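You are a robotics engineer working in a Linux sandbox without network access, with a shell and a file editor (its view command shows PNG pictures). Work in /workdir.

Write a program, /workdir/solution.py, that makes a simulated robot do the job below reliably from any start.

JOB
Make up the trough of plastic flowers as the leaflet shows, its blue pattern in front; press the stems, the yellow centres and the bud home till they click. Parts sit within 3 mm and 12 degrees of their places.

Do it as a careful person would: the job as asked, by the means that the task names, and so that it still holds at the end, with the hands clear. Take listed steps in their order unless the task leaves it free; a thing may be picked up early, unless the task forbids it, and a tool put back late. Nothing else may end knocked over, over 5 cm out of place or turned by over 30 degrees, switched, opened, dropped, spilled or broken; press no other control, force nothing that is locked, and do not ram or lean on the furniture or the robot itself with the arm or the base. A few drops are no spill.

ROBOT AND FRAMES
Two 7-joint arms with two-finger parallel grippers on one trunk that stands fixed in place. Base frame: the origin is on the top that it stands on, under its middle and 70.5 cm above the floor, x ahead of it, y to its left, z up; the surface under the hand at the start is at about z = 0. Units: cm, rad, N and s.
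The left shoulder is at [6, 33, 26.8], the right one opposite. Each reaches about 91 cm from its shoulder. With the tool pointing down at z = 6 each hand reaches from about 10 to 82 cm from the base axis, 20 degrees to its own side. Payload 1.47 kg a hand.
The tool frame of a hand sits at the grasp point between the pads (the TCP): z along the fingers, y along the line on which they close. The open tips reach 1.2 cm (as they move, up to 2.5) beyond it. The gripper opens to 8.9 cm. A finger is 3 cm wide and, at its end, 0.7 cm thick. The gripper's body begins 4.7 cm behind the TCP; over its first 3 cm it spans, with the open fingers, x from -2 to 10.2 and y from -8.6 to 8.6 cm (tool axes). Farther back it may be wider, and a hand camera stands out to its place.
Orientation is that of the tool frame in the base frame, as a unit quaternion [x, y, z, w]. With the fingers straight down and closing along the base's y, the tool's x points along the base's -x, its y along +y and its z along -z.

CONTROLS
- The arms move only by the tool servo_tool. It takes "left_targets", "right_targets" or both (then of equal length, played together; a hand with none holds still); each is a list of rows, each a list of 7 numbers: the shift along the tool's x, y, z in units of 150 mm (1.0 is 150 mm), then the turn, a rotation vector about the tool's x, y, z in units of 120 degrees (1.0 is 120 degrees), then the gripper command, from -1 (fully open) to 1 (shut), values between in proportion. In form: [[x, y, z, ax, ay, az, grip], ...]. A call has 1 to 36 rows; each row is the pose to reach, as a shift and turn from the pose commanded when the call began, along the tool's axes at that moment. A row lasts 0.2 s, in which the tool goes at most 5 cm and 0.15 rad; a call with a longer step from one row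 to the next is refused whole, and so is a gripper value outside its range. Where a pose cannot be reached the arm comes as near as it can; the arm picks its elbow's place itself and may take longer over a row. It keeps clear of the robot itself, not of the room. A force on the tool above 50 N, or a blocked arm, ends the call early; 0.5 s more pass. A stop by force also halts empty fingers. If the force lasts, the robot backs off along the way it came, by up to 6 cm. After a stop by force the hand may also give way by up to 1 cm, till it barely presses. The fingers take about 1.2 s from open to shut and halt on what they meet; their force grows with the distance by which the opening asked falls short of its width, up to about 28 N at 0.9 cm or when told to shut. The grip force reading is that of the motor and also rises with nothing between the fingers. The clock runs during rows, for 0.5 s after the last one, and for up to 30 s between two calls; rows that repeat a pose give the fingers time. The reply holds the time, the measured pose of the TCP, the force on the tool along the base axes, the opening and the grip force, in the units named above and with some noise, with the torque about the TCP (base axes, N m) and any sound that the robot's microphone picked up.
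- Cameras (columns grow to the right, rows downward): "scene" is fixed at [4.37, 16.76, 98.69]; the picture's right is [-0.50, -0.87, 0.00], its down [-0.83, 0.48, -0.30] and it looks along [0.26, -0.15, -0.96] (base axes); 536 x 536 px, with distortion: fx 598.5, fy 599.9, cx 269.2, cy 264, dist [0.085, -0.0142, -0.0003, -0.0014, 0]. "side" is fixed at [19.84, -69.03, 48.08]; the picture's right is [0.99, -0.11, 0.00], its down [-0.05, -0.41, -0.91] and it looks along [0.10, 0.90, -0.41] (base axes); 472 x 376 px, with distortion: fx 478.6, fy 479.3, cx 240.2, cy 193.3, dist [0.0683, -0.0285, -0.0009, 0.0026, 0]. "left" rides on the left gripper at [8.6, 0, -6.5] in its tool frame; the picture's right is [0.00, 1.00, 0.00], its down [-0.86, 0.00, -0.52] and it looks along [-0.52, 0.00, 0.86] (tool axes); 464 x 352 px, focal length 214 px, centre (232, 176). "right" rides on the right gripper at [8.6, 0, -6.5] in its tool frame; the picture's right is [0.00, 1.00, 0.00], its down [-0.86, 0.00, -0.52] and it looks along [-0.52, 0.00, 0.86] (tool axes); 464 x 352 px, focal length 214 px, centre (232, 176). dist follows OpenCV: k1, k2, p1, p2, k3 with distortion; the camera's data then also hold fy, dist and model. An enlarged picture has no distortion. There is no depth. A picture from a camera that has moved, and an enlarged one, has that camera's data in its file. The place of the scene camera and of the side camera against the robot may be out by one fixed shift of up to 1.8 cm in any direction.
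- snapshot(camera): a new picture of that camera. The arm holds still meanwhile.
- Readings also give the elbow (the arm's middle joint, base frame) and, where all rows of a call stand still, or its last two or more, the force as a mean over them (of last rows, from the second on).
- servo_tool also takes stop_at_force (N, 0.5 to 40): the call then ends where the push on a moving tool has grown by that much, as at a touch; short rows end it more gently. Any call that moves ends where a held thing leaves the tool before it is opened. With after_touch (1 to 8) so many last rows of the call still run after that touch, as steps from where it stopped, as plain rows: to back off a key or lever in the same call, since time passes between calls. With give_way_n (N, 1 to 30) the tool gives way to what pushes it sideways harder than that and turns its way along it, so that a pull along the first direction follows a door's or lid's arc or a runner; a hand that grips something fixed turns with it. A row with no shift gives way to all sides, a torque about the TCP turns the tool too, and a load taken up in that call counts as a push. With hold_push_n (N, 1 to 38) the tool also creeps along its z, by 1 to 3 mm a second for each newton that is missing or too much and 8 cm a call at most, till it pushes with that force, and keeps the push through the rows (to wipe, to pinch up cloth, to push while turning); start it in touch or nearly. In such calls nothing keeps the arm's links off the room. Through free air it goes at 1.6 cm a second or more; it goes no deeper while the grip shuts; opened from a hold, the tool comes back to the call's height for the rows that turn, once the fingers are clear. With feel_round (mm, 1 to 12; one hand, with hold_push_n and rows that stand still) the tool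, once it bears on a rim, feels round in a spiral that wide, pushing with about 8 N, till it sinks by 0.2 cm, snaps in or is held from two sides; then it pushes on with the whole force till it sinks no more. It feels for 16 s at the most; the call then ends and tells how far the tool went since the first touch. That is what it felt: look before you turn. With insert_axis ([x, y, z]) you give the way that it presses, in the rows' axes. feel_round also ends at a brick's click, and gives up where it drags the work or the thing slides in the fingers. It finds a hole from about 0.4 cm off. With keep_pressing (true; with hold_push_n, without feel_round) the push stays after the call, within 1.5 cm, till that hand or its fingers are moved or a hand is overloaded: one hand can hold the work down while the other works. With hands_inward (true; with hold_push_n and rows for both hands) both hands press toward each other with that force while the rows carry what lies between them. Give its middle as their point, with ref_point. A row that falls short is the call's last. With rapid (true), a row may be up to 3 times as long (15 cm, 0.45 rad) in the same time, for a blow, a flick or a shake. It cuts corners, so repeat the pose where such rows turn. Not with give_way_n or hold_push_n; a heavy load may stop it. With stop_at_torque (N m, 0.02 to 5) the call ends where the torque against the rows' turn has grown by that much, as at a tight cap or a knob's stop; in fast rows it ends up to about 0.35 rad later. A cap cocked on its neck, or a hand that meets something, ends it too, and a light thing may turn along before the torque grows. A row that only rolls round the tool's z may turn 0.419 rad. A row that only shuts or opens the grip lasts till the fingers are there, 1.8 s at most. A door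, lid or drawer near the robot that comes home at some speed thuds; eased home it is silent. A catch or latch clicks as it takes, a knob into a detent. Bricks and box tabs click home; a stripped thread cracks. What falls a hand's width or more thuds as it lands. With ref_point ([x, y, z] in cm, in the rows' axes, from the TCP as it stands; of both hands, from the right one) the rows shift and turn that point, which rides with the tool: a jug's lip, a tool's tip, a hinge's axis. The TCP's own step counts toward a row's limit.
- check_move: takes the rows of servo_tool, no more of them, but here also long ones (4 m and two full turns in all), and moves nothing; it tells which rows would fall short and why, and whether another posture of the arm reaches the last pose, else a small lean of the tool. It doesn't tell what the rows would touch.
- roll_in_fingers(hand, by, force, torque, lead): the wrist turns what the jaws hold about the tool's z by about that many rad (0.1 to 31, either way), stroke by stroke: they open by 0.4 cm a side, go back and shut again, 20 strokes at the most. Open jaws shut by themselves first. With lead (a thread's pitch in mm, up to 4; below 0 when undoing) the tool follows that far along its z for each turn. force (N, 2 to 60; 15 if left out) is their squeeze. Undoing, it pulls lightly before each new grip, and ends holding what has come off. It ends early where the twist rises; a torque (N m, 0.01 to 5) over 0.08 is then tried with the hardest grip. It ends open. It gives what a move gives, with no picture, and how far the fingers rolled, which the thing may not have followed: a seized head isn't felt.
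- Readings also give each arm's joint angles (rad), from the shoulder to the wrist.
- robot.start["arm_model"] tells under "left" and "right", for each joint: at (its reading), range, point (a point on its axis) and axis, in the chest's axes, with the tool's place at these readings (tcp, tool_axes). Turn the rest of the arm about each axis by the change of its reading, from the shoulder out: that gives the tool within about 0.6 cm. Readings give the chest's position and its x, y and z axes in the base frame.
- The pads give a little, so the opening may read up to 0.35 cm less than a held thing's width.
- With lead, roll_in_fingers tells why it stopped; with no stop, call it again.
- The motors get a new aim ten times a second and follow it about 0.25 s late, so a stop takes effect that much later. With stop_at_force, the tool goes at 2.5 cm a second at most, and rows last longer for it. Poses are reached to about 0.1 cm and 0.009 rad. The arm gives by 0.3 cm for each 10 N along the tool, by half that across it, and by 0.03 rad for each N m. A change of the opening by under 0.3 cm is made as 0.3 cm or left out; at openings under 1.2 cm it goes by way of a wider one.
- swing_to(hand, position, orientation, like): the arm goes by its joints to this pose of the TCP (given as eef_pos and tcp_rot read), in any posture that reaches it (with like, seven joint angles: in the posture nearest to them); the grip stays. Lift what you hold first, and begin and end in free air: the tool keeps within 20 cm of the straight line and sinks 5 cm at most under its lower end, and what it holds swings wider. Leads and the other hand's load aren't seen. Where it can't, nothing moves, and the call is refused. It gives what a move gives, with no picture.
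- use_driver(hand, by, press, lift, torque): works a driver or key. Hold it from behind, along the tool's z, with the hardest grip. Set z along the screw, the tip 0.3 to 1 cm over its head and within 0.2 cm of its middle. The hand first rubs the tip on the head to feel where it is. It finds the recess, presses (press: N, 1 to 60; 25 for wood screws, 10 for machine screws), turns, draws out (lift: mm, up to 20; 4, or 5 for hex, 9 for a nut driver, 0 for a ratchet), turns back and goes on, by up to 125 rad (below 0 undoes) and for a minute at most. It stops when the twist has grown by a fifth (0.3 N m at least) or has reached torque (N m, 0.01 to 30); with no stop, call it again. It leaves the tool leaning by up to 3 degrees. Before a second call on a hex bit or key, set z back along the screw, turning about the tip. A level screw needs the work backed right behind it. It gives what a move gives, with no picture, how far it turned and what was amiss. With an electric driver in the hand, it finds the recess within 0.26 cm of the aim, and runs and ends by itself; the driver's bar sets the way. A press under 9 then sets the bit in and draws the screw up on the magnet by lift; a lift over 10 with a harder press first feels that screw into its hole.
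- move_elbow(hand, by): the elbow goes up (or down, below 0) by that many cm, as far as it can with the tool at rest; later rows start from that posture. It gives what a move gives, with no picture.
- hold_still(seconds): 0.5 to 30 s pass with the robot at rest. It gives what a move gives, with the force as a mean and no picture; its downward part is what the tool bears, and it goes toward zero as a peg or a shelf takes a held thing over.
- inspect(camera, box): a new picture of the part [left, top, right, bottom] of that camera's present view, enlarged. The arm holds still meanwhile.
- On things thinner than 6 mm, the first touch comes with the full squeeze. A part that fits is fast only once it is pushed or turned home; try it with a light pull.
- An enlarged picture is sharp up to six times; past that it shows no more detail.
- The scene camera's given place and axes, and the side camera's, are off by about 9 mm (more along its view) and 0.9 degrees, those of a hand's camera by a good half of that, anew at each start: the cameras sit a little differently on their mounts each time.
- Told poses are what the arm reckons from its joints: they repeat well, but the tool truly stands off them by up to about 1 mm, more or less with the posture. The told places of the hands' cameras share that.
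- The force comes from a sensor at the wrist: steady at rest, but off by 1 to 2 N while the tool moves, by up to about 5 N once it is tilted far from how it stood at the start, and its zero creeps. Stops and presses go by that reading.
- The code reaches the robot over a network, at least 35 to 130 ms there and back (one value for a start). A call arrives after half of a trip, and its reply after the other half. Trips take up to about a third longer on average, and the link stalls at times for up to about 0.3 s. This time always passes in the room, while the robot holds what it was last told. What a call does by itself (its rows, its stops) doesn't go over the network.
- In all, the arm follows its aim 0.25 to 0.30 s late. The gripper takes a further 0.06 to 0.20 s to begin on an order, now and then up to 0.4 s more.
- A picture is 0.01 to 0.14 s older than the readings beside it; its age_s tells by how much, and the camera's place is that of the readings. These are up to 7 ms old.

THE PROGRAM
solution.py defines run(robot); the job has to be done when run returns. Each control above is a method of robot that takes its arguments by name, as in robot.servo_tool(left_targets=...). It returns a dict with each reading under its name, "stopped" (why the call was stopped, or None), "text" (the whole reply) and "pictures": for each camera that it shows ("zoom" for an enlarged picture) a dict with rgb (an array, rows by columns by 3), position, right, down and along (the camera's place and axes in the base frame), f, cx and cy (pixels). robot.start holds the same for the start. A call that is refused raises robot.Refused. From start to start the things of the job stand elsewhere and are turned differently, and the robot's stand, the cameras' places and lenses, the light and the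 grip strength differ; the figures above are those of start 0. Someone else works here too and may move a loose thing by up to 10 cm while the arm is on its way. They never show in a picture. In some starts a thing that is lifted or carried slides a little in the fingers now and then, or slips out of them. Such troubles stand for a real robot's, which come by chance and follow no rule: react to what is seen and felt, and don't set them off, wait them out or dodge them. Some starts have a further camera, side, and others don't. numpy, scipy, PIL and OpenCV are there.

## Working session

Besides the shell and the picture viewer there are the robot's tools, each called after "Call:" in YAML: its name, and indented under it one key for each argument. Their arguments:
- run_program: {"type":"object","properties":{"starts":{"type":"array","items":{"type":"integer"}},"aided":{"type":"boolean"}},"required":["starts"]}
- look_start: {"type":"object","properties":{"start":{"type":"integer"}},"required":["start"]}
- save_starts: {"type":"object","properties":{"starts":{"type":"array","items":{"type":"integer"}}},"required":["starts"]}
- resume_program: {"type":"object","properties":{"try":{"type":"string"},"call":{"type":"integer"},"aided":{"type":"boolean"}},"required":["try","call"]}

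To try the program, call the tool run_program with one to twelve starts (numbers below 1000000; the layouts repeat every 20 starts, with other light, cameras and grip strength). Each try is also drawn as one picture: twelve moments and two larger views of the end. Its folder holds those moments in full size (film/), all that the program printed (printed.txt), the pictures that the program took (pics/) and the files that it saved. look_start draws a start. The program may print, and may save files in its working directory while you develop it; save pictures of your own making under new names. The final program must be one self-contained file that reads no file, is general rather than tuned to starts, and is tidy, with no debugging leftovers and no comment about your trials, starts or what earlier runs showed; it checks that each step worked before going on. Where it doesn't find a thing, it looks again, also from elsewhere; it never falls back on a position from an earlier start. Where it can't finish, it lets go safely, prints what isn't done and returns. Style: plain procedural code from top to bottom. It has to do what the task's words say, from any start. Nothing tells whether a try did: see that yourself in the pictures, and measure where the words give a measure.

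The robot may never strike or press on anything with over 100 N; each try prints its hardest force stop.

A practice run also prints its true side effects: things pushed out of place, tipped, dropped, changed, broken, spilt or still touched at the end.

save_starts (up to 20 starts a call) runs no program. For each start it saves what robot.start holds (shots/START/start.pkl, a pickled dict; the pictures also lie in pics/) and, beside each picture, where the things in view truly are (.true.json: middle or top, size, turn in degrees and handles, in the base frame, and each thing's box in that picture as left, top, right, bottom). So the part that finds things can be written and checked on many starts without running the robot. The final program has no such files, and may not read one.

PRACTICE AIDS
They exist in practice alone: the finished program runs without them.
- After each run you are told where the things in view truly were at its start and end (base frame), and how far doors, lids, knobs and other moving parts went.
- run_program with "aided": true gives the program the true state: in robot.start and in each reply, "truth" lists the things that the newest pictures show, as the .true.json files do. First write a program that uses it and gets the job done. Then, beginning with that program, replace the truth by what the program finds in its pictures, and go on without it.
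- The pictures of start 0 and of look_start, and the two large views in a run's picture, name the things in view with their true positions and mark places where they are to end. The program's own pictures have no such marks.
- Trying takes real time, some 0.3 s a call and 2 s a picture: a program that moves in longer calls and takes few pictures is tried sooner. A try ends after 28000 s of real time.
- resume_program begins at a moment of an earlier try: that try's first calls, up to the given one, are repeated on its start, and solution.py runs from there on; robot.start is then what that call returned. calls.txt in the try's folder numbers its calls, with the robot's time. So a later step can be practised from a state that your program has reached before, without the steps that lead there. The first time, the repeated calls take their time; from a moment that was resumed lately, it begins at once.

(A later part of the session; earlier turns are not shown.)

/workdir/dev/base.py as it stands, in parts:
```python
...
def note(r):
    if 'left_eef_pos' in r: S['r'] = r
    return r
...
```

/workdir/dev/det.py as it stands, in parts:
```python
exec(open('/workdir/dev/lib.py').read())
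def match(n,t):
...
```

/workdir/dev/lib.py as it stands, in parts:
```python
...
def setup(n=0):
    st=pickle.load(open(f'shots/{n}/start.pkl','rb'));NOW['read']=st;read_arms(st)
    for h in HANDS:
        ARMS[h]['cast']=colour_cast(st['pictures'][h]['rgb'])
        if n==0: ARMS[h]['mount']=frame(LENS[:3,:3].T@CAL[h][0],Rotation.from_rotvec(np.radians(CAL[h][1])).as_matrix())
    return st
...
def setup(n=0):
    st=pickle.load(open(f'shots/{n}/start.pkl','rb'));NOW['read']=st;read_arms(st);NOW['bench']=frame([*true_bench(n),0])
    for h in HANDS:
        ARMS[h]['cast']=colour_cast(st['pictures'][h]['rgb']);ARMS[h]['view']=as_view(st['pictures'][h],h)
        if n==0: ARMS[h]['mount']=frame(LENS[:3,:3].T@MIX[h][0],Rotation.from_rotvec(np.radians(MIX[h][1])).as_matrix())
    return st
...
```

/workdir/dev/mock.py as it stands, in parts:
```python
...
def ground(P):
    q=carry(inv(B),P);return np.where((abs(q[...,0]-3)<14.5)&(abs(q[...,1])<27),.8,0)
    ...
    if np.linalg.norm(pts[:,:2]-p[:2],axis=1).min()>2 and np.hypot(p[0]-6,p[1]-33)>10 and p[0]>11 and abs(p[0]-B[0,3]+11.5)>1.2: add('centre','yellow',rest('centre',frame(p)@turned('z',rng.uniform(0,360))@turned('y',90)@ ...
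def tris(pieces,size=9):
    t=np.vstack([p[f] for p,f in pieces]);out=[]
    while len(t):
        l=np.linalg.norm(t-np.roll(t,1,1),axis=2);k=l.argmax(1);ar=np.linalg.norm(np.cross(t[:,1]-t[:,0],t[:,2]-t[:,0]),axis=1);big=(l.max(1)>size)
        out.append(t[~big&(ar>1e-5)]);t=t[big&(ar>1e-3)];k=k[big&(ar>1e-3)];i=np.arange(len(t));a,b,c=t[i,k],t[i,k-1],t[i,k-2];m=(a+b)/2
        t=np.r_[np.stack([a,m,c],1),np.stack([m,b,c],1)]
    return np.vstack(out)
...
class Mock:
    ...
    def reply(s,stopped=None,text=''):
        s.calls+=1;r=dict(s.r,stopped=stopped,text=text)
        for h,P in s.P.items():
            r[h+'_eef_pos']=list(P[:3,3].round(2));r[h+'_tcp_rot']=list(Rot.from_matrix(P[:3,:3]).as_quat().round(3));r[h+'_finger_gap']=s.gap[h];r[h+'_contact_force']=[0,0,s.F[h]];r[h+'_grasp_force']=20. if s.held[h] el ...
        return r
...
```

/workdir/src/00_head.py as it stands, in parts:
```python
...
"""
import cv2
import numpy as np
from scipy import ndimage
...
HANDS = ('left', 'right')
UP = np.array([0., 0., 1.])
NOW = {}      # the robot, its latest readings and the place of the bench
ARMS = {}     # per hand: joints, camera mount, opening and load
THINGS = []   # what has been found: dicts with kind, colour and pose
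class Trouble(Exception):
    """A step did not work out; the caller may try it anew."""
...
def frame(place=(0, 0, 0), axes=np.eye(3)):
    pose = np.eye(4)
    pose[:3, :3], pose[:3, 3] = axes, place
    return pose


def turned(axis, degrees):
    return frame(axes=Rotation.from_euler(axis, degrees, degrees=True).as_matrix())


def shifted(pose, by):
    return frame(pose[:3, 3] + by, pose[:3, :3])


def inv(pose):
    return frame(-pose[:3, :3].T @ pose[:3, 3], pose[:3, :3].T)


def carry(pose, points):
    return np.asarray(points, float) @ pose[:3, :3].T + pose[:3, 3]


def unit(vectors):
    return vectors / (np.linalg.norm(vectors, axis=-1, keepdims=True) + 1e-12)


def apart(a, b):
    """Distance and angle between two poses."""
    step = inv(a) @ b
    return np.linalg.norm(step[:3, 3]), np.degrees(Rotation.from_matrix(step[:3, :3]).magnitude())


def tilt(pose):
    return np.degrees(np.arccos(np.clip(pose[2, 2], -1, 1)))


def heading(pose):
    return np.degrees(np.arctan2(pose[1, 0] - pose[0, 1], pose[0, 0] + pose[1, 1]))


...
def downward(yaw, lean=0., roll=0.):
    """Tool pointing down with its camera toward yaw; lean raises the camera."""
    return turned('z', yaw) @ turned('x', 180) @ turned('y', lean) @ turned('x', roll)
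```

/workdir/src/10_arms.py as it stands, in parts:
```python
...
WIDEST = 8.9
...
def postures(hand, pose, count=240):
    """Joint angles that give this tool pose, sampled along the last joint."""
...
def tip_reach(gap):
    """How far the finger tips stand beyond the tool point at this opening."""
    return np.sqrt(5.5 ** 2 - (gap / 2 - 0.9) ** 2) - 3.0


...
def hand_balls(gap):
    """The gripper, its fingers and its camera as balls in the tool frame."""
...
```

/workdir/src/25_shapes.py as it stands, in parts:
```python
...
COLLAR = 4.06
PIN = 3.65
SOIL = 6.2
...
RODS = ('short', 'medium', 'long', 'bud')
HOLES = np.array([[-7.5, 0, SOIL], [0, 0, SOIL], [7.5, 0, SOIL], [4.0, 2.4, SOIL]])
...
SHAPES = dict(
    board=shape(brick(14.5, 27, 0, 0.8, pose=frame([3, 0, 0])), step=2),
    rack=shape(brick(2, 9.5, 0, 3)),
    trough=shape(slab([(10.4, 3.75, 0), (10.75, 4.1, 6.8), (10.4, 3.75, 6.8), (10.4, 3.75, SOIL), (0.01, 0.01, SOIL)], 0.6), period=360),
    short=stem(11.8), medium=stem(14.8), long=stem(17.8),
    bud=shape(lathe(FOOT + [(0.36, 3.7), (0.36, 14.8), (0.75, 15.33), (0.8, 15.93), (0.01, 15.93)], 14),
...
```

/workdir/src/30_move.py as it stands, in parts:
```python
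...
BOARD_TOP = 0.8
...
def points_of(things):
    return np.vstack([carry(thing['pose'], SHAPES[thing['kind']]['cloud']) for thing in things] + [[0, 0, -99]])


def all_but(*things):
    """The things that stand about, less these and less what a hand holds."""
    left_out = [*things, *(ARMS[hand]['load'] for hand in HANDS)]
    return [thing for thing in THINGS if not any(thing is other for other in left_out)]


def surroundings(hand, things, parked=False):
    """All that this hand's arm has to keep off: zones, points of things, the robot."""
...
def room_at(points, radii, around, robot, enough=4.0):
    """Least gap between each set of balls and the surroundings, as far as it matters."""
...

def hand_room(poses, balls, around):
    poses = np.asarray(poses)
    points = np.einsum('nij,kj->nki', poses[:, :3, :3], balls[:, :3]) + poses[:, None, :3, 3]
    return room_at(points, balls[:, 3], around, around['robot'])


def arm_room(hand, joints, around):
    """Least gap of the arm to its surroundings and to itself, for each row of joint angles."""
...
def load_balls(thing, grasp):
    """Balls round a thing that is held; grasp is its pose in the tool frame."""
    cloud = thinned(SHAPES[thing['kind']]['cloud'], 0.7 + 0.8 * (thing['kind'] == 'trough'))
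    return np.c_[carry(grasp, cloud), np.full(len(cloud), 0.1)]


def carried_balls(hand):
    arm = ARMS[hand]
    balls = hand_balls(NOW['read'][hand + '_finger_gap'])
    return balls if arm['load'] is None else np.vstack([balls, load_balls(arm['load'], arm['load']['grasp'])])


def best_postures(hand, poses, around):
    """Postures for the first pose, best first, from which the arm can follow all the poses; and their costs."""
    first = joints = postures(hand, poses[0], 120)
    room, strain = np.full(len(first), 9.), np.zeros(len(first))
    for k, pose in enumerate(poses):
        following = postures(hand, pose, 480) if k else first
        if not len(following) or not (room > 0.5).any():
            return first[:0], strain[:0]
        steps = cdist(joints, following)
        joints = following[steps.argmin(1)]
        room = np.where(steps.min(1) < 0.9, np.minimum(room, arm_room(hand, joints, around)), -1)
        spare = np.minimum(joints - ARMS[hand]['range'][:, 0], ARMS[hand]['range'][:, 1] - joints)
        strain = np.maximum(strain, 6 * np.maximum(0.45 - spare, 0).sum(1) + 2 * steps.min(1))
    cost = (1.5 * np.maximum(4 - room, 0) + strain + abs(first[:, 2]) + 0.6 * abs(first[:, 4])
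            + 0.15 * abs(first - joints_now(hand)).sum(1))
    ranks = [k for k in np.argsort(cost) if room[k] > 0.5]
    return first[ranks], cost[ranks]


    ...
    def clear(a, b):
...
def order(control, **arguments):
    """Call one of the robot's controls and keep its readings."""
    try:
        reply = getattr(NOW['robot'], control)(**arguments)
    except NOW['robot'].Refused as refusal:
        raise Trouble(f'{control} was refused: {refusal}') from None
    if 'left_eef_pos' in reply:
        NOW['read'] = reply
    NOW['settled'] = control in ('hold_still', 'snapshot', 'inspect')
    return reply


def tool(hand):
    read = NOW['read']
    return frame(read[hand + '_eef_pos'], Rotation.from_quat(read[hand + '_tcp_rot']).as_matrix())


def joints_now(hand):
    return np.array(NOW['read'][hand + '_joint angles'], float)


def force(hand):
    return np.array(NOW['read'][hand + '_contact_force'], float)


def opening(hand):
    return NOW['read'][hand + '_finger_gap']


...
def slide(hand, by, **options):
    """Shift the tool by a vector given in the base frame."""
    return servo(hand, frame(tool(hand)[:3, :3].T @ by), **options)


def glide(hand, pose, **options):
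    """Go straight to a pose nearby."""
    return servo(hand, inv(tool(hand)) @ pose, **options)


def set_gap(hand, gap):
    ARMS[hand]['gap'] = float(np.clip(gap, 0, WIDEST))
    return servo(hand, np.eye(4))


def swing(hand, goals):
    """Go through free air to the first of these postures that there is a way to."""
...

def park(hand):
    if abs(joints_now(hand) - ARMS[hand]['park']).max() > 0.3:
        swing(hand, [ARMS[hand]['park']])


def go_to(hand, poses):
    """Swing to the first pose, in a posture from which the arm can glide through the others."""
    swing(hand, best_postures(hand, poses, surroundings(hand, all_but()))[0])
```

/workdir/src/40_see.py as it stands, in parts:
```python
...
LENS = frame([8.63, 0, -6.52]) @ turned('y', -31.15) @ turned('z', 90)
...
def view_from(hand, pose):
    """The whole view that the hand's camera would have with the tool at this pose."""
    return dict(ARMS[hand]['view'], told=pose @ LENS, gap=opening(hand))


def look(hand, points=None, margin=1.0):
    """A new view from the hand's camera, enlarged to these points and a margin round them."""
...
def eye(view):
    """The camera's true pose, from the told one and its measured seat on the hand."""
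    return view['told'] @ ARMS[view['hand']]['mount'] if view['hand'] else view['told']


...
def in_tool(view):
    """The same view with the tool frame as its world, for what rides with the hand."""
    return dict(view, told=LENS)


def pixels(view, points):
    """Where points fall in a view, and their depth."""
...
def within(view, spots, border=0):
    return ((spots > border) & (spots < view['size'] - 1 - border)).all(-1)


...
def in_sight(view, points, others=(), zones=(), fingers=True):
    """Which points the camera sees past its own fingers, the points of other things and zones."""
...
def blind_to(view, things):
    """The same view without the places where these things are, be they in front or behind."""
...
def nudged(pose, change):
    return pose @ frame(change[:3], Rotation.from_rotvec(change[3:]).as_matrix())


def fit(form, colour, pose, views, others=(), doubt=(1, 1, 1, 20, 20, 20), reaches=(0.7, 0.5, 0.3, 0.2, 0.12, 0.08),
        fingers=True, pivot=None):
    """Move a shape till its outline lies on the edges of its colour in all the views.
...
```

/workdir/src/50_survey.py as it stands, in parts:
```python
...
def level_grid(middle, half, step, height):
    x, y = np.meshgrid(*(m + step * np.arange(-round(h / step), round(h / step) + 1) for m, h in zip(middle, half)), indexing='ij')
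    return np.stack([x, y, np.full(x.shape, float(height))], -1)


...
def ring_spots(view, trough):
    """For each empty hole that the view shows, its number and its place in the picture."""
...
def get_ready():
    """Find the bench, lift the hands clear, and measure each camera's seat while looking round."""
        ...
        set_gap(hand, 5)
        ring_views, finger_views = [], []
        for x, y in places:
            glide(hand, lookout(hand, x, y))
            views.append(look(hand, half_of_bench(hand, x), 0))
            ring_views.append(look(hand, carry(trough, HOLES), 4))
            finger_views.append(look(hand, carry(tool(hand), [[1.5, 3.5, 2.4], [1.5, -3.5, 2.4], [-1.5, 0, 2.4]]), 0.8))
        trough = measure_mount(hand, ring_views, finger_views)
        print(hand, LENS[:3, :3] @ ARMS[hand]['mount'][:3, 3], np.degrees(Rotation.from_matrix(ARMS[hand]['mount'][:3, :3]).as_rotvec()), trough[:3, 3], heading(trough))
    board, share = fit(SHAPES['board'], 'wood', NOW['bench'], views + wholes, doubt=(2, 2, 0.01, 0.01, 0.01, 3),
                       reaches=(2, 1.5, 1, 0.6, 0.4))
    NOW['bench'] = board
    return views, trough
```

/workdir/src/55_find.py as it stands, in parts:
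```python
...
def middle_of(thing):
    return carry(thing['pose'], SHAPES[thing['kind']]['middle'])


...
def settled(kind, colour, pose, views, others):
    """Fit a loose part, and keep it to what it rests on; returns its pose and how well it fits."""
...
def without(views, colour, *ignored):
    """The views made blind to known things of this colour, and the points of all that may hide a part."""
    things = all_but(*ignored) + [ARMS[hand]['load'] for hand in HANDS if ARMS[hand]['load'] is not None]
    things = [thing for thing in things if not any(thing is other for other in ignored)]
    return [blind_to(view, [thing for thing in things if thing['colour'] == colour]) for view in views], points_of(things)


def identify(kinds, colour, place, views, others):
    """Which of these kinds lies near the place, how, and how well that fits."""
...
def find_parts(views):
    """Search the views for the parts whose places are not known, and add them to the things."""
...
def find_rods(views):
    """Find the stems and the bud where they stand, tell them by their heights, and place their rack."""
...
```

```bash
cd /workdir; python - <<'E'
s=open('src/00_head.py').read()
s=s.replace("import cv2\n","from functools import cache\nfrom itertools import combinations, product\n\nimport cv2\n")
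open('src/00_head.py','w').write(s)
s=open('src/30_move.py').read()
s=s.replace("""    NOW['settled'] = control in""","""    NOW['clicks'] += any(line.startswith('heard') and ('snap' in line or 'click' in line) for line in reply.get('text', '').splitlines())
    NOW['settled'] = control in""")
s=s.replace("""def hand_room(poses, balls, around):""","""def hand_room(poses, balls, around, enough=4.0):""")
s=s.replace("return room_at(points, balls[:, 3], around, around['robot'])\n\n\ndef arm_room","return room_at(points, balls[:, 3], around, around['robot'], enough)\n\n\ndef arm_room")
s=s.replace('''def best_postures(hand, poses, around):
    """Postures for the first pose, best first, from which the arm can follow all the poses; and their costs."""
    first = joints = postures(hand, poses[0], 120)
''','''def best_postures(hand, poses, around, first=None):
    """Postures for the first pose, best first, from which the arm can follow all the poses; and their costs."""
    first = joints = postures(hand, poses[0], 120) if first is None else first
''')
s=s.replace('''def go_to(hand, poses):
    """Swing to the first pose, in a posture from which the arm can glide through the others."""
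    swing(hand, best_postures(hand, poses, surroundings(hand, all_but()))[0])
''','''def go_to(hand, poses):
    """Swing to the first pose, in a posture from which the arm can glide through the others."""
    park(HANDS[hand == 'left'])
    swing(hand, best_postures(hand, poses, surroundings(hand, all_but()))[0])


def can_glide(hand, poses, around, room=0.8):
    """Whether the hand, with what it holds, can go straight through these poses from where it is."""
    poses = [tool(hand), *poses]
    path = []
    for a, b in zip(poses, poses[1:]):
        turn, count = Rotation.from_matrix((inv(a) @ b)[:3, :3]).as_rotvec(), int(np.dot(apart(a, b), [1, 0.2])) + 1
        path += [shifted(a @ frame(axes=Rotation.from_rotvec(turn * k / count).as_matrix()), (b - a)[:3, 3] * k / count)
                 for k in range(1, count + 1)]
    return (hand_room(path, carried_balls(hand), around, 1.5).min() >= room
            and len(best_postures(hand, poses, around, joints_now(hand)[None])[0]) > 0)
''')
open('src/30_move.py','w').write(s)
E
cat > src/60_plan.py <<'E'


# ---------------------------------------------------------------- choosing a hold

# Per kind: the height at which it is held; half the width and half the height of the patch
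# that the pads are to cover there; the directions from which the hand may come; and how far
# above its seat it may be let go where the fingers have no room.
GRIPS = dict(short=(7.0, 0.5, 1.0, [0], 0), medium=(10.0, 0.5, 1.0, [0], 0), long=(13.0, 0.5, 1.0, [0], 0),
             bud=(16.7, 0.5, 0.5, [0], 1.5), leaf=(1.2, 1.25, 0.25, [0], 3.0), calyx=(1.0, 1.1, 0.25, [18, 54], 0.3),
             large=(1.9, 0.8, 0.5, [0, 30], 0.3), small=(1.55, 0.9, 0.35, [18, 54], 0.9), centre=(1.15, 0.35, 0.4, [0], 0.6))
CLICKING = RODS + ('centre',)
IN_THE_CLEAR = 1.5


def centred(kind, grasp):
    """The part's pose in the tool frame once the pads have shut on it, and its width between them."""
    cloud = carry(grasp, SHAPES[kind]['cloud'])
    between = cloud[(abs(cloud[:, 0]) < 1.5) & (abs(cloud[:, 2] - 0.45) < 2), 1]
    if not len(between):
        raise Trouble(f'the {kind} is not between the fingers')
    return shifted(grasp, [0, -(between.max() + between.min()) / 2, 0]), np.ptp(between)


@cache
def holds(kind):
    """Ways to hold a part, best first: its pose in the tool frame, its width there and the opening that goes round it."""
    height, wide, high, spins, _ = GRIPS[kind]
    found = []
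    for spin, lean in product(spins, range(-90, 91, 15)):
        pose = inv(downward(spin, lean)) @ frame([0, 0, -height])
        width = centred(kind, shifted(pose, 1.5 * UP))[1]
        c, s = np.cos(np.radians(lean)), abs(np.sin(np.radians(lean)))
        for (size, play), side, spare in product(((1, 1.2), (0.6, 0.8), (0.25, 0.7)), (0, 1, -1), (0.5, 0.05)):
            across, along = size * (wide * c + high * s), size * (wide * s + high * c)
            if side and (across > 1.2 or not lean) or size < 1 and spare > 0.1:
                continue
            grasp, reached = centred(kind, shifted(pose, [side * (1.5 - across), 0, tip_reach(width) - along - spare]))
            balls = hand_balls(reached + play)
            if (cKDTree(carry(grasp, SHAPES[kind]['cloud'])).query(balls[:, :3])[0] - balls[:, 3]).min() > 0.15:
                cost = abs(lean) / 30 + 8 * (1 - size) + 0.4 * abs(side) + 0.6 * (spare < 0.1)
                found.append(dict(kind=kind, grasp=grasp, width=reached, open=reached + play, cost=cost))
    return sorted(found, key=lambda hold: hold['cost'])


def finger_sweep(hold):
    """The hand, open and shut on the part, as balls."""
    shut = hand_balls(hold['width'] - 0.3)
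    return np.vstack([hand_balls(hold['open']), shut[shut[:, 2] > 1.5]])


def stances(hold, pose, around, drop=0.):
    """Tool poses, with their costs, at which the part that is held so has this pose, or is up to drop above it."""
    tools = np.array([pose @ turned('z', spin) @ inv(hold['grasp']) for spin in range(0, 360, SHAPES[hold['kind']]['period'])])
    tools = tools[(tools[:, 2, 2] < 0.1) & (abs(tools[:, 2, 1]) < 0.4)]
    best = {}
    for rise in np.linspace(0, drop, 7 if drop else 1) if len(tools) else ():
        raised = tools + (frame(rise * UP) - np.eye(4))
        for k, room in enumerate(hand_room(raised, finger_sweep(hold), around, 0.8)):
            cost = 5 * (0.8 - room) ** 2 + 3 * rise / (drop + 0.3) + 3 * abs(tools[k, 2, 1])
            if room > 0.1 and cost < best.get(k, [99])[0]:
                best[k] = cost, raised[k]
    return sorted(best.values(), key=lambda stance: stance[0])


def headroom(pose, balls, load, around, least=0.):
    """How far the hand has to rise from this pose to be in the clear with its load; None if something is in its way."""
    rises = np.arange(0, 26.)
    poses = [shifted(pose, rise * UP) for rise in rises]
    room = hand_room(poses, balls, around, 2)
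    free = (np.minimum(room, hand_room(poses, load, around, 2) if len(load) else 2) >= IN_THE_CLEAR) & (rises >= least)
    return rises[free.argmax()] if free.any() and room[:free.argmax() + 1].min() > min(room[0] - 0.1, 0.1) else None


def approach(hold, pose, around):
    """The pose straight above this one from which the hand comes down and to which it leaves, or None."""
    load = load_balls(hold, hold['grasp'])
    stands_out = carry(pose, load[:, :3])[:, 2].max() - pose[2, 3]
    rise = headroom(pose, hand_balls(hold['open']), load, around, max(4, stands_out + 4))
    return None if rise is None else shifted(pose, rise * UP)


def best_stance(hand, hold, options, around, known, limit=np.inf):
    """Of these stances the one that suits the arm best: its cost, the pose above it and the pose itself."""
    best = (limit, None, None)
    for cost, pose in options:
        if cost + 1 >= best[0]:
            break
        key = hand, *np.round(pose[:3, :3] * 5).astype(int).ravel(), *np.round(pose[:3, 3] / 4).astype(int)
        if key not in known:
            known[key] = min([99, *best_postures(hand, [shifted(pose, 6 * UP), pose], around)[1]]) + NOW['chance'].uniform(0, NOW['whim'])
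        if cost + known[key] < min(best[0], 99) and (above := approach(hold, pose, around)) is not None:
            best = cost + known[key], above, pose
    return best


def plan_move(thing, goal, hands=HANDS, drop=None):
    """The best hand, hold and stance by which the thing can be taken from where it is and brought to the goal."""
    arounds = {hand: surroundings(hand, all_but(thing), parked=True) for hand in hands}
    drop = GRIPS[thing['kind']][4] if drop is None else drop
    best, known = dict(cost=np.inf), {}
    for hold in holds(thing['kind']):
        if hold['cost'] + 3 >= best['cost']:
            break
        picks = stances(hold, thing['pose'], arounds[hands[0]])
        puts = picks and stances(hold, goal, arounds[hands[0]], drop)
        for hand in hands if puts else ():
            base = hold['cost'] + 1.0 * is_parked(hand)
            first, above, pose = best_stance(hand, hold, picks, arounds[hand], known, best['cost'] - base - puts[0][0] - 1)
            if pose is not None:
                second, _, put = best_stance(hand, hold, puts, arounds[hand], known, best['cost'] - base - first)
                if put is not None:
                    best = dict(cost=base + first + second, hand=hand, hold=hold, above=above, pose=pose, put=put)
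    return best
E
python - <<'E'
s=open('/workdir/src/30_move.py').read()
s=s.replace('''def park(hand):
    if abs(joints_now(hand) - ARMS[hand]['park']).max() > 0.3:
''','''def is_parked(hand):
    return abs(joints_now(hand) - ARMS[hand]['park']).max() < 0.3


def park(hand):
    if not is_parked(hand):
''')
open('/workdir/src/30_move.py','w').write(s)
E
sed -n 1,63p dev/plan0.py | head -30; ls dev/extra.pkl; cat runs/017_start21/*.txt | head -30 | cut -c1-200; ls runs/017_start21
```

```text
def rod(k,pts,r):
    out=[]
    for a,b in zip(pts[:-1],pts[1:]):
        a,b=np.array(a,float),np.array(b,float);n=int(np.ceil(np.linalg.norm(b-a)/(0.9*r)))
        out+=[(k,*(a+(b-a)*i/n),r) for i in range(n+1)]
    return out
HULL=np.array(rod(1,[(0,0,0),(0,-8,0),(0,-8,9),(0,0,13),(0,0,20)],5.5)+rod(2,[(-5.25,0,-9),(-3,-5,-4),(0,-6,0)],5.5)+rod(3,[(0,6,0),(-7.75,3,3),(-7.75,0,16)],6)+rod(4,[(0,0,-18),(0,8,-9),(0,8,0),(0,-2,0)],4.7)+rod(5,[(0,0,0),(-7.6,0,0),(-7.6,0,9)],5)+rod(6,[(0,-2,-14),(0,-2,-6),(0,2,-6),(0,2,-14)],3.8)+rod(6,[(4,0,-12),(8.9,0,-7.5)],2.5)+rod(6,[(0,-4,1),(0,-6,-4),(0,6,-4),(0,4,1)],2))
def spheres(hand,q):
    F=links(hand,q);k=HULL[:,0].astype(int)
    c=HULL[:,1:4]*[1,1 if hand=='left' else -1,1]
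    O=np.stack([f[0] for f in F],1)[:,k];R=np.stack([f[1] for f in F],1)[:,k]
    return O+np.einsum('nkij,kj->nki',R,c)
def room(x0,y0):
    B=[(-11,11.5,29.5,60,0,41),(12,35,33,60,0,100),(-10,22,-60,-30,0,7.5),(18,60,-70,-38,0,30),(19,24,-18,18,0,7),(23,28,-18,18,0,14),(27,36,-18,18,0,28),(-60,60,-90,90,-10,0.8),(-4.1,4.1,-10.8,10.8,0,7.6),(12.7,14.3,-8.5,8,0,20)]
    B=np.array(B,float)+[x0,x0,y0,y0,0,0]
    S['boxes']=np.vstack([B,[-8,8,-6,6,0,100]])
def clear(hand,q):
    P=spheres(hand,q);B=S['boxes']
    d=np.maximum(B[:,0::2]-P[:,:,None],P[:,:,None]-B[:,1::2])
    c=(np.linalg.norm(np.maximum(d,0),axis=3).min(2)-HULL[:,4]).min(1)
    o='left' if hand=='right' else 'right'
    Q=spheres(o,S['r'][o+'_joint angles'])[0]
    return np.minimum(c,(np.linalg.norm(P[:,:,None]-Q,axis=3)-HULL[:,4]-HULL[:,4:5]).min((1,2)))
def swing(hand,p,yaw,lean=0.,gap=None,low=0.):
    R=down(np.radians(yaw),np.radians(lean));p=np.array(p,float);Q=postures(hand,p,R,360)
    q0=np.array(S['r'][hand+'_joint angles'])
    if gap is not None and abs(gcmd(gap)-S['g'+hand])>0.01: grip(hand,gap,1)
    c=clear(hand,Q)
    cost=-np.minimum(c,7)+1.0*np.abs(Q[:,2])+0.7*np.abs(Q[:,4])+0.3*np.abs(Q-q0).sum(1)
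    for i in np.argsort(cost)[:40]:
1 2.0 s servo_tool
2 4.0 s servo_tool
3 5.8 s swing_to
4 8.1 s swing_to
5 9.2 s hold_still
6 9.2 s snapshot
7 11.6 s servo_tool
8 12.4 s servo_tool
9 13.4 s hold_still
10 13.5 s inspect
11 13.6 s inspect
12 13.6 s inspect
13 15.2 s servo_tool
14 16.2 s hold_still
15 16.3 s inspect
16 16.4 s inspect
17 18.9 s servo_tool
18 20.0 s hold_still
19 20.0 s inspect
20 20.1 s inspect
21 22.4 s servo_tool
22 23.5 s hold_still
23 23.5 s inspect
24 23.6 s inspect
25 23.7 s inspect
26 29.3 s swing_to
27 34.8 s swing_to
28 35.9 s hold_still
29 35.9 s snapshot
30 38.3 s servo_tool
calls.txt
film
film.png
log.pkl
pics
printed.txt
solution.pyls: cannot access 'dev/extra.pkl': No such file or directory
```

```bash
cd /workdir; cat > src/70_handle.py <<'E'


# ---------------------------------------------------------------- close looks

def the_trough():
    return next(thing for thing in THINGS if thing['kind'] == 'trough')


def seated(hole=None):
    """What has been put in or over this hole, from the stem up; or over any hole."""
    return sorted((thing for thing in THINGS if 'hole' in thing and hole in (None, thing['hole'])), key=lambda thing: thing['pose'][2, 3])


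def forget(thing):
    THINGS[:] = [other for other in THINGS if other is not thing]


def move_things(things, old, new):
    step = new @ inv(old)
    for thing in things:
        thing['pose'] = step @ thing['pose']


def vantages(hand, points, colour, ignored):
    """Two shifts of the hand from which its camera sees the points well and from different sides."""
    start, load = tool(hand), ARMS[hand]['load']
    around, middle = surroundings(hand, all_but()), points.mean(0)
    across = unit(start[:3, 1] * [1, 1, 0])
    shifts = np.array([a * across + b * np.cross(across, UP) + c * UP for a, b, c in product(range(-9, 10, 3), range(-12, 13, 4), (0, 3, 7))])
    shifts = shifts[hand_room([shifted(start, by) for by in shifts], carried_balls(hand), around, 1.5) > 1.2]
    things = [thing for thing in all_but(*ignored) if np.linalg.norm(middle_of(thing) - middle) < 28]
    others, twins = points_of(things), points_of([thing for thing in things if thing['colour'] == colour])
    held = np.zeros((0, 3)) if load is None else carry(start @ load['grasp'], SHAPES[load['kind']]['cloud'])
    scores, sights = [], []
    for by in shifts:
        view = view_from(hand, shifted(start, by))
        lens = eye(view)[:3, 3]
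        seen = in_sight(view, points, np.vstack([others, held + by, lens + 0.4 * (twins - lens)])) & within(view, pixels(view, points)[0], 25)
        scores.append(seen.mean() - 0.012 * abs(np.linalg.norm(middle - lens) - 13) - 0.006 * np.linalg.norm(by))
        sights.append(unit(middle - lens))
    pairs = sorted(combinations(np.argsort(scores)[-60:], 2),
                   key=lambda pair: -sum(scores[k] for k in pair) - 1.2 * min(np.linalg.norm(sights[pair[0]] - sights[pair[1]]), 0.55))
    free = cache(lambda k: can_glide(hand, [shifted(start, shifts[k])], around))
    return next(([shifts[k] for k in pair] for pair in pairs if all(map(free, pair))), [np.zeros(3)])


def look_round(hand, points, colour, ignored=(), margin=1.2, watched=None):
    """Enlarged views of the points from two sides; the hand comes back to where it was."""
    start, views = tool(hand), []
    watched = points if watched is None else watched
    for by in vantages(hand, watched[::len(watched) // 60 + 1], colour, ignored):
        if views and not can_glide(hand, [shifted(start, by)], surroundings(hand, all_but())):
            glide(hand, start, pace=2)
        glide(hand, shifted(start, by), pace=2)
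        views.append(look(hand, points, margin))
    glide(hand, start, pace=2)
    return views


def examine(hand, thing):
    """Measure a part closely where it was last seen, and make sure that it is still there."""
    kind, colour, form = thing['kind'], thing['colour'], SHAPES[thing['kind']]
    points = points_of([thing])[:-1]
    points = points[points[:, 2] > ground(points) - 0.1]
    views, others = without(look_round(hand, points, colour, [thing]), colour, thing)
    if 'hole' in thing or kind in RODS and tilt(thing['pose']) < 20:
        pose, share = fit(form, colour, thing['pose'], views, others, doubt=(0.3, 0.3, 0.2, 2, 2, 15), reaches=(0.5, 0.3, 0.2, 0.12, 0.08))
    else:
        pose, share = settled(kind, colour, thing['pose'], views, others)
        if share < 0.85 or kind == 'centre':
            pose, share = max((pose, share), identify([kind], colour, middle_of(thing), views, others)[1:], key=lambda result: result[1])
    note('examine', thing, pose, share, views)
    if share < 0.45:
        forget(thing)
        raise Trouble(f'the {colour} {kind} is not where it was')
    thing['pose'] = pose


def measure_holes(hand, hole):
    """Bring the trough's pose up to date from the rings round its empty holes, above all this one."""
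    trough = the_trough()
    guess, empty = trough['pose'], [k for k in range(len(HOLES)) if not seated(k)]
    ring = level_grid(carry(guess, HOLES[hole])[:2], (1.1, 1.1), 0.55, guess[2, 3] + SOIL + 0.4).reshape(-1, 3)
    views = look_round(hand, carry(guess, HOLES[empty]), None, margin=2.8, watched=ring)
    seen = [(view, k, spot) for view in views for k, spot in ring_spots(view, guess) if k in empty]
    if hole not in [k for _, k, _ in seen] or len({k for _, k, _ in seen}) < min(len(empty), 2):
        raise Trouble('the hole in the trough was not found')

    def misses(x):
        pose = nudged(guess, np.r_[x[:3], 0, 0, x[3]])
        gaps = [(pixels(view, carry(pose, HOLES[k]))[0] - spot) / view['f'] * (1500 if k == hole else 400) for view, k, spot in seen]
        return np.r_[np.ravel(gaps), x / [2, 2, 0.1, 0.05]]

    solved = least_squares(misses, np.zeros(4), loss='soft_l1')
    note('holes', trough, nudged(guess, np.r_[solved.x[:3], 0, 0, solved.x[3]]), abs(solved.fun).max(), views)
    move_things([trough, *seated()], guess, nudged(guess, np.r_[solved.x[:3], 0, 0, solved.x[3]]))


def measure_pin(hand, hole):
    """Bring the pose of this hole's stem, and of what is on it, up to date from the pin at its top."""
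    stem = seated(hole)[0]
    form = SHAPES[stem['kind']]
    top = frame(form['height'] * UP)
    pin = carry(stem['pose'] @ top, np.linspace(0, -2, 12)[:, None] * UP)
    views, others = without(look_round(hand, pin, 'green', [stem], margin=2.2), 'green', stem)
    pose, share = fit(form, 'green', stem['pose'], views, others, doubt=(0.3, 0.3, 0.15, 0.2, 0.2, 0.01), pivot=top,
                      reaches=(0.5, 0.3, 0.2, 0.12, 0.08))
    note('pin', stem, pose, share, views)
    if share < 0.4:
        raise Trouble('the top of the stem was not found')
    move_things(seated(hole), stem['pose'] @ top, frame((pose @ top)[:3, 3], stem['pose'][:3, :3]))


def measure_grasp(hand):
    """See how the part sits in the fingers now."""
    load = ARMS[hand]['load']
    kind, colour, form = load['kind'], load['colour'], SHAPES[load['kind']]
    view = look(hand, carry(tool(hand) @ load['grasp'], form['points']), 1.0)
    views = [in_tool(blind_to(view, [thing for thing in all_but() if thing['colour'] == colour and thing is not seated_under(load)]))]
    pivot = inv(load['taken']) @ frame(carry(load['taken'], GRIPS[kind][0] * UP))
    roll = 0.5 if kind in CLICKING else 3
    grasp, share = fit(form, colour, load['taken'], views, doubt=(0.06, 0.06, 0.06, roll, 4, 4), pivot=pivot)
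    if share < 0.8:
        for drop, swivel in product((0, 0.5, 1.0), (0, -20, 20, -45, 45)):
            guess = shifted(load['taken'] @ pivot @ turned('y', swivel) @ inv(pivot), -drop * tool(hand)[2, :3])
            pose, found = fit(form, colour, guess, views, doubt=(0.3, 0.08, 0.3, roll, 15, 8), pivot=pivot)
            if found > share + 0.08:
                grasp, share, load['taken'] = pose, found, pose
    note('grasp', dict(load, pose=load['grasp']), grasp, share, views)
    if share < 0.45:
        raise Trouble(f'the {colour} {kind} is not in the fingers as it should be')
    load['grasp'] = grasp


def seated_under(load):
    return None


# ---------------------------------------------------------------- picking up and putting in place

def rise_clear(hand):
    """Go straight up till the hand and what it holds are in the clear."""
    rise = headroom(tool(hand), hand_balls(opening(hand)), carried_balls(hand), surroundings(hand, all_but()))
    rise = 8 if rise is None else rise
    if rise:
        slide(hand, min(rise, 2) * UP, pace=0.5, stop_at_force=15)
    if rise > 2:
        slide(hand, (rise - 2) * UP, pace=1.0)


def pick_up(thing, goal, drop=None):
    """Take the part in a hold that also suits the goal; returns the hand."""
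    plan = plan_move(thing, goal, drop=drop)
    for look_again in (True, True, False):
        if 'hand' not in plan:
            raise Trouble(f"there is no hold for the {thing['kind']}")
        hand, hold = plan['hand'], plan['hold']
        if can_glide(hand, [plan['above'], shifted(plan['pose'], UP)], surroundings(hand, all_but(thing)), 0.1) and 'seen' in thing:
            break
        go_to(hand, [plan['above'], plan['pose']])
        set_gap(hand, min(hold['open'] + 1.5, WIDEST))
        examine(hand, thing)
        thing['seen'] = True
        plan = plan_move(thing, goal, drop=drop, near=hand)
    thing.pop('seen', None)
    ARMS[hand]['gap'] = hold['open']
    glide(hand, plan['above'], pace=2)
    glide(hand, shifted(plan['pose'], 1.5 * UP), pace=1.0, stop_at_force=6)
    glide(hand, plan['pose'], pace=0.3, stop_at_force=6, rest=2)
    if apart(tool(hand), plan['pose'])[0] > 0.3:
        forget(thing)
        raise Trouble(f"the fingers met something on their way to the {thing['kind']}")
    set_gap(hand, 0 if thing['kind'] in CLICKING else hold['width'] - 0.6)
    grasp = centred(thing['kind'], inv(tool(hand)) @ thing['pose'])[0]
    note('grip', hand, hold)
    thing.pop('hole', None)
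    thing.update(grasp=grasp, taken=grasp, width=hold['width'], open=hold['open'])
    ARMS[hand]['load'] = thing
    rise_clear(hand)
    measure_grasp(hand)
    return hand


def carry_over(hand, goal, drop):
    """Bring what the hand holds to hang over the goal."""
    load, around = ARMS[hand]['load'], surroundings(hand, all_but())
    _, above, pose = best_stance(hand, load, stances(load, goal, around, drop), around, {})
    if pose is None:
        raise Trouble(f"the {load['kind']} cannot be brought to its place in this hold")
    go_to(hand, [shifted(pose, headroom(pose, hand_balls(load['open']), carried_balls(hand), around) * UP), pose, above])


def let_go(hand):
    load = ARMS[hand]['load']
    load['pose'] = tool(hand) @ load['grasp']
    set_gap(hand, max(load['open'] - 0.2, 1.7))
    ARMS[hand]['load'] = None


def thread(hand, final, entry):
    """Lower the held part over its pin or into its hole, which it meets at this height above the final pose.

    Where it catches, it is lifted a little and tried again slightly aside.
    """
    along = unit(np.cross(final[:3, 1], UP))
    height = entry + 0.5
    for a, b in ((0, 0), (1, 0), (-1, 0), (0, 1), (0, -1), (1, 1), (-1, -1), (1, -1), (-1, 1), (2, 0), (-2, 0), (0, 2), (0, -2)):
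        aim = shifted(final, (0.14 if height > entry else 0.07) * (a * along + b * np.cross(along, UP)))
        glide(hand, shifted(aim, height * UP), pace=0.5, stop_at_force=5, rest=2)
        for depth, pace in ((max(height - 1.3, -0.1), 0.1), (-0.1, 0.25)):
            if tool(hand)[2, 3] - final[2, 3] > depth + 0.1 and glide(hand, shifted(aim, depth * UP), pace=pace, stop_at_force=3)['stopped']:
                break
        left = tool(hand)[2, 3] - final[2, 3]
        note('thread', hand, (a, b), left, entry, aim)
        if left < 0.35:
            return
        height = left + 0.5
        slide(hand, 0.5 * UP)
    raise Trouble('the part does not go on')


def push_home(hand, limit, clicks):
    """Push straight down in short steps, against the arm's sideways give, till there is a click."""
    start, before, steps = tool(hand), force(hand)[2], 0
    while NOW['clicks'] == clicks and force(hand)[2] - before < limit and start[2, 3] - tool(hand)[2, 3] < 1.0 and steps < 16:
        slide(hand, (start - tool(hand))[:3, 3] * [0.8, 0.8, 0] - 0.28 * UP)
        steps += 1
    note('push', hand, start, before, steps, NOW['clicks'] > clicks)
    end = tool(hand)[2, 3]
    for _ in range(3):
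        if force(hand)[2] - before > 4:
            slide(hand, (start - tool(hand))[:3, 3] * [1, 1, 0] + 0.055 * (force(hand)[2] - before) * UP)
    return NOW['clicks'] > clicks


def press(thing):
    """Press a stem, a centre or the bud home with the shut finger tips."""
    top = frame(carry(thing['pose'], SHAPES[thing['kind']]['height'] * UP))
    hold = dict(kind='centre', grasp=frame((tip_reach(0) + 0.3) * UP) @ inv(downward(0)), width=0.3, open=0.3)
    plans = []
    for hand in HANDS:
        around = surroundings(hand, all_but(thing), parked=True)
        cost, above, pose = best_stance(hand, hold, stances(hold, top, around), around, {})
        plans.append((cost + 4 * is_parked(hand), hand, above, pose))
    _, hand, above, pose = min(plans, key=lambda plan: plan[0])
    if pose is None:
        raise Trouble(f"no hand can get on top of the {thing['kind']}")
    set_gap(hand, 0)
    go_to(hand, [above, pose])
    clicks = NOW['clicks']
    glide(hand, shifted(pose, 0.7 * UP), pace=0.5, stop_at_force=3)
    glide(hand, shifted(pose, -1.0 * UP), pace=0.15, stop_at_force=3)
    clicked = push_home(hand, 38, clicks)
    slide(hand, 4 * UP, pace=1.0)
    return clicked
E
cat > src/80_job.py <<'E'


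# ---------------------------------------------------------------- the job

FLOWERS = ((0, 'short', 'red'), (2, 'medium', 'orange'), (1, 'long', 'pink'))
LEAFLET = ([(stem, 'green', hole) for hole, stem, _ in FLOWERS]
           + [(kind, 'green', hole) for kind in ('leaf', 'calyx') for hole, _, _ in FLOWERS]
           + [(kind, colour, hole) for kind in ('large', 'small') for hole, _, colour in FLOWERS]
           + [('centre', 'yellow', hole) for hole, _, _ in FLOWERS] + [('bud', 'green', 3)])
STACK = dict(calyx=0, large=1.16, small=1.76, centre=2.36)
FOOT_DEPTH = 2.5


def seat(kind, hole):
    """The pose in which a part is to end, and how far above that it first meets its hole or pin."""
    trough = the_trough()['pose']
    if kind in RODS:
        return trough @ frame(HOLES[hole] - FOOT_DEPTH * UP), FOOT_DEPTH
    stem = seated(hole)[0]
    length = SHAPES[stem['kind']]['height']
    height = COLLAR if kind == 'leaf' else length - PIN + STACK[kind]
    return frame(carry(stem['pose'], height * UP)) @ turned('z', heading(trough) + 60 * (kind == 'leaf')), length - height


def put_on(hand, hole):
    """Put what the hand holds in its seat and let go; returns whether it has clicked."""
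    load = ARMS[hand]['load']
    kind, drop = load['kind'], GRIPS[load['kind']][4] + 0.3
    carry_over(hand, seat(kind, hole)[0], drop)
    (measure_holes if kind in RODS else measure_pin)(hand, hole)
    measure_grasp(hand)
    goal, entry = seat(kind, hole)
    options = [pose for _, pose in stances(load, goal, surroundings(hand, all_but()), drop) if apart(pose, tool(hand))[1] < 25]
    if not options:
        raise Trouble(f'the {kind} has turned in the fingers')
    final = min(options, key=lambda pose: apart(pose, tool(hand))[1])
    raised = (final @ load['grasp'])[2, 3] - goal[2, 3]
    glide(hand, shifted(final, max(tool(hand)[2, 3] - final[2, 3], entry - raised + 1.2) * UP), pace=1.0)
    clicks = NOW['clicks']
    thread(hand, final, entry - raised)
    if kind in RODS and raised < 0.1:
        push_home(hand, 21, clicks)
    let_go(hand)
    load.update(hole=hole, pose=goal, clicked=NOW['clicks'] > clicks)
    rise_clear(hand)


def fit_part(kind, colour, hole):
    """Do one line of the leaflet."""
    loose = [thing for thing in THINGS if (thing['kind'], thing['colour']) == (kind, colour) and 'hole' not in thing]
    if not loose:
        raise Trouble(f'no {colour} {kind} is in sight')
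    goal = seat(kind, hole)[0]
    thing = min(loose, key=lambda thing: tilt(thing['pose']))
    hand = pick_up(thing, goal)
    put_on(hand, hole)
    if kind in CLICKING and not thing['clicked']:
        thing['clicked'] = press(thing)
    examine(hand, thing)
    note('seat', thing, seat(kind, hole)[0])


def run(robot):
    NOW.update(robot=robot, read=robot.start, settled=True, clicks=0, whim=0., chance=np.random.default_rng(0))
    get_ready()
    for kind, colour, hole in LEAFLET:
        fit_part(kind, colour, hole)
E
python - <<'E'
s=open('/workdir/src/50_survey.py').read()
a=s.index("        print(hand, LENS");b=s.index("    board, share = fit(")
s=s[:a]+s[b:]
s=s.replace("""    NOW['bench'] = board
    return views, trough
""","""    NOW.update(bench=board, unknown=[])
    THINGS.append(dict(kind='trough', colour='grey', pose=frame([*trough[:2, 3], BOARD_TOP]) @ turned('z', heading(trough))))
    find_rods(views + wholes)
    find_parts(views)
""").replace("    board, share = fit(SHAPES['board'], 'wood', NOW['bench'], views + wholes, doubt=(2, 2, 0.01, 0.01, 0.01, 3),\n                       reaches=(2, 1.5, 1, 0.6, 0.4))","    board = fit(SHAPES['board'], 'wood', NOW['bench'], views + wholes, doubt=(2, 2, 0.01, 0.01, 0.01, 3), reaches=(2, 1.5, 1, 0.6, 0.4))[0]")
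open('/workdir/src/50_survey.py','w').write(s)
s=open('/workdir/src/60_plan.py').read()
s=s.replace("def plan_move(thing, goal, hands=HANDS, drop=None):","def plan_move(thing, goal, drop=None, near=None):")
s=s.replace("for hand in hands}","for hand in HANDS}").replace("arounds[hands[0]]","arounds['left']").replace("for hand in hands if puts","for hand in HANDS if puts")
s=s.replace("""        picks = stances(hold, thing['pose'], arounds['left'])
""","""        picks = stances(hold, thing['pose'], arounds['left'])
        if near:
            picks = sorted(((cost + min(apart(pose, tool(near))[1] / 10, 4), pose) for cost, pose in picks), key=lambda stance: stance[0])
""").replace("base = hold['cost'] + 1.0 * is_parked(hand)","base = hold['cost'] + (4 if near else 1) * is_parked(hand)")
open('/workdir/src/60_plan.py','w').write(s)
E
cat > dev/dryplan.py <<'E'
"""plan all 19 moves on the mock's true world: dryplan.py starts..."""
exec(open('/workdir/dev/lib.py').read())
src=open('dev/mock.py').read();src=src[src.index("st=pickle.load"):src.index("def tris")].replace('ground(','ground0(').replace('def add','def add')
for N in map(int,sys.argv[1:]):
    rng=np.random.default_rng(N);setup(N);exec(src);THINGS[:]=W
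    NOW.update(unknown=[],whim=0,chance=np.random.default_rng(0))
    if N==15: TR['pose']=B@frame([0,0,.8])@turned('z',-90)
    NOW['read']=dict(NOW['read'])
    for hand, place in zip(HANDS, ([22, 52, 55], [28, -38, 42])):
        ARMS[hand]['park'] = best_postures(hand, [shifted(downward(150), place)], surroundings(hand, []))[0][0]
    for hand in HANDS: NOW['read'][hand+'_joint angles']=ARMS[hand]['park']
    out=[];t0=time.time()
    for kind,colour,hole in LEAFLET:
        loose=[t for t in THINGS if (t['kind'],t['colour'])==(kind,colour) and 'hole' not in t];t=min(loose,key=lambda t:tilt(t['pose']))
        goal=seat(kind,hole)[0];t1=time.time();p=plan_move(t,goal)
        if 'hand' in p:
            h=p['hold'];lean=lambda P:np.degrees(np.arctan2(P[2,0],-P[2,2]));rise=(p['put']@h['grasp'])[2,3]-goal[2,3]
            txt=f"{kind[:3]}{hole}:{p['hand'][0]}{p['cost']:.0f}/{lean(p['pose']):.0f}>{lean(p['put']):.0f}"+(f"^{rise:.1f}" if rise>.01 else '')
            if p['cost']>13 or os.environ.get('ALL'): out.append(txt+f"({time.time()-t1:.0f}s)")
        else: out.append(f"{kind}{hole}:NONE{(middle_of(t)-B[:3,3]).round(0)}T{tilt(t['pose']):.0f}({time.time()-t1:.0f}s)")
        t.update(pose=goal,hole=hole)
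    print(N,B[:2,3],f'{time.time()-t0:.0f}s',' '.join(out),flush=True)
E
ALL=1 python dev/dryplan.py 0 1
```

```text
0 [30.5  8. ] 24s sho0:r5/0>0(2s) med2:r3/0>0(1s) lon1:r3/0>0(1s) lea0:r11/-15>-15(1s) lea2:l19/30>30(1s) lea1:l19/-30>-30^3.0(1s) cal0:r16/15>15(2s) cal2:l6/0>0(1s) cal1:r5/0>0(1s) lar0:l5/0>0(1s) lar2:l4/0>0(0s) lar1:l3/0>0(0s) sma0:r13/1>-15^0.9(3s) sma2:r9/-15>-15^0.9(1s) sma1:l8/0>0^0.9(1s) centre0:NONE[-14.  20.   1.]T90(2s) cen2:r18/-0>-90^0.6(2s) cen1:r21/0>90^0.6(2s) bud3:l4/0>0(1s)
1 [30.5 18. ] 24s sho0:l6/-15>-15(3s) med2:l3/0>0(1s) lon1:l3/0>0(1s) lea0:l23/30>30(1s) lea2:l12/-15>-15^3.0(0s) lea1:l22/30>30^0.5(0s) cal0:l5/0>0(1s) cal2:l7/15>15(1s) cal1:l9/0>0(2s) lar0:r6/0>0(2s) lar2:l3/0>0(0s) lar1:r3/0>0(0s) sma0:l13/-0>-15^0.9(3s) sma2:l9/15>15^0.9(2s) small1:NONE[ 9. -5.  2.]T0(1s) centre0:NONE[-14.  19.   1.]T90(1s) cen2:l28/0>-90^0.6(2s) cen1:l28/-0>90^0.6(2s) bud3:r3/0>0(1s)
```

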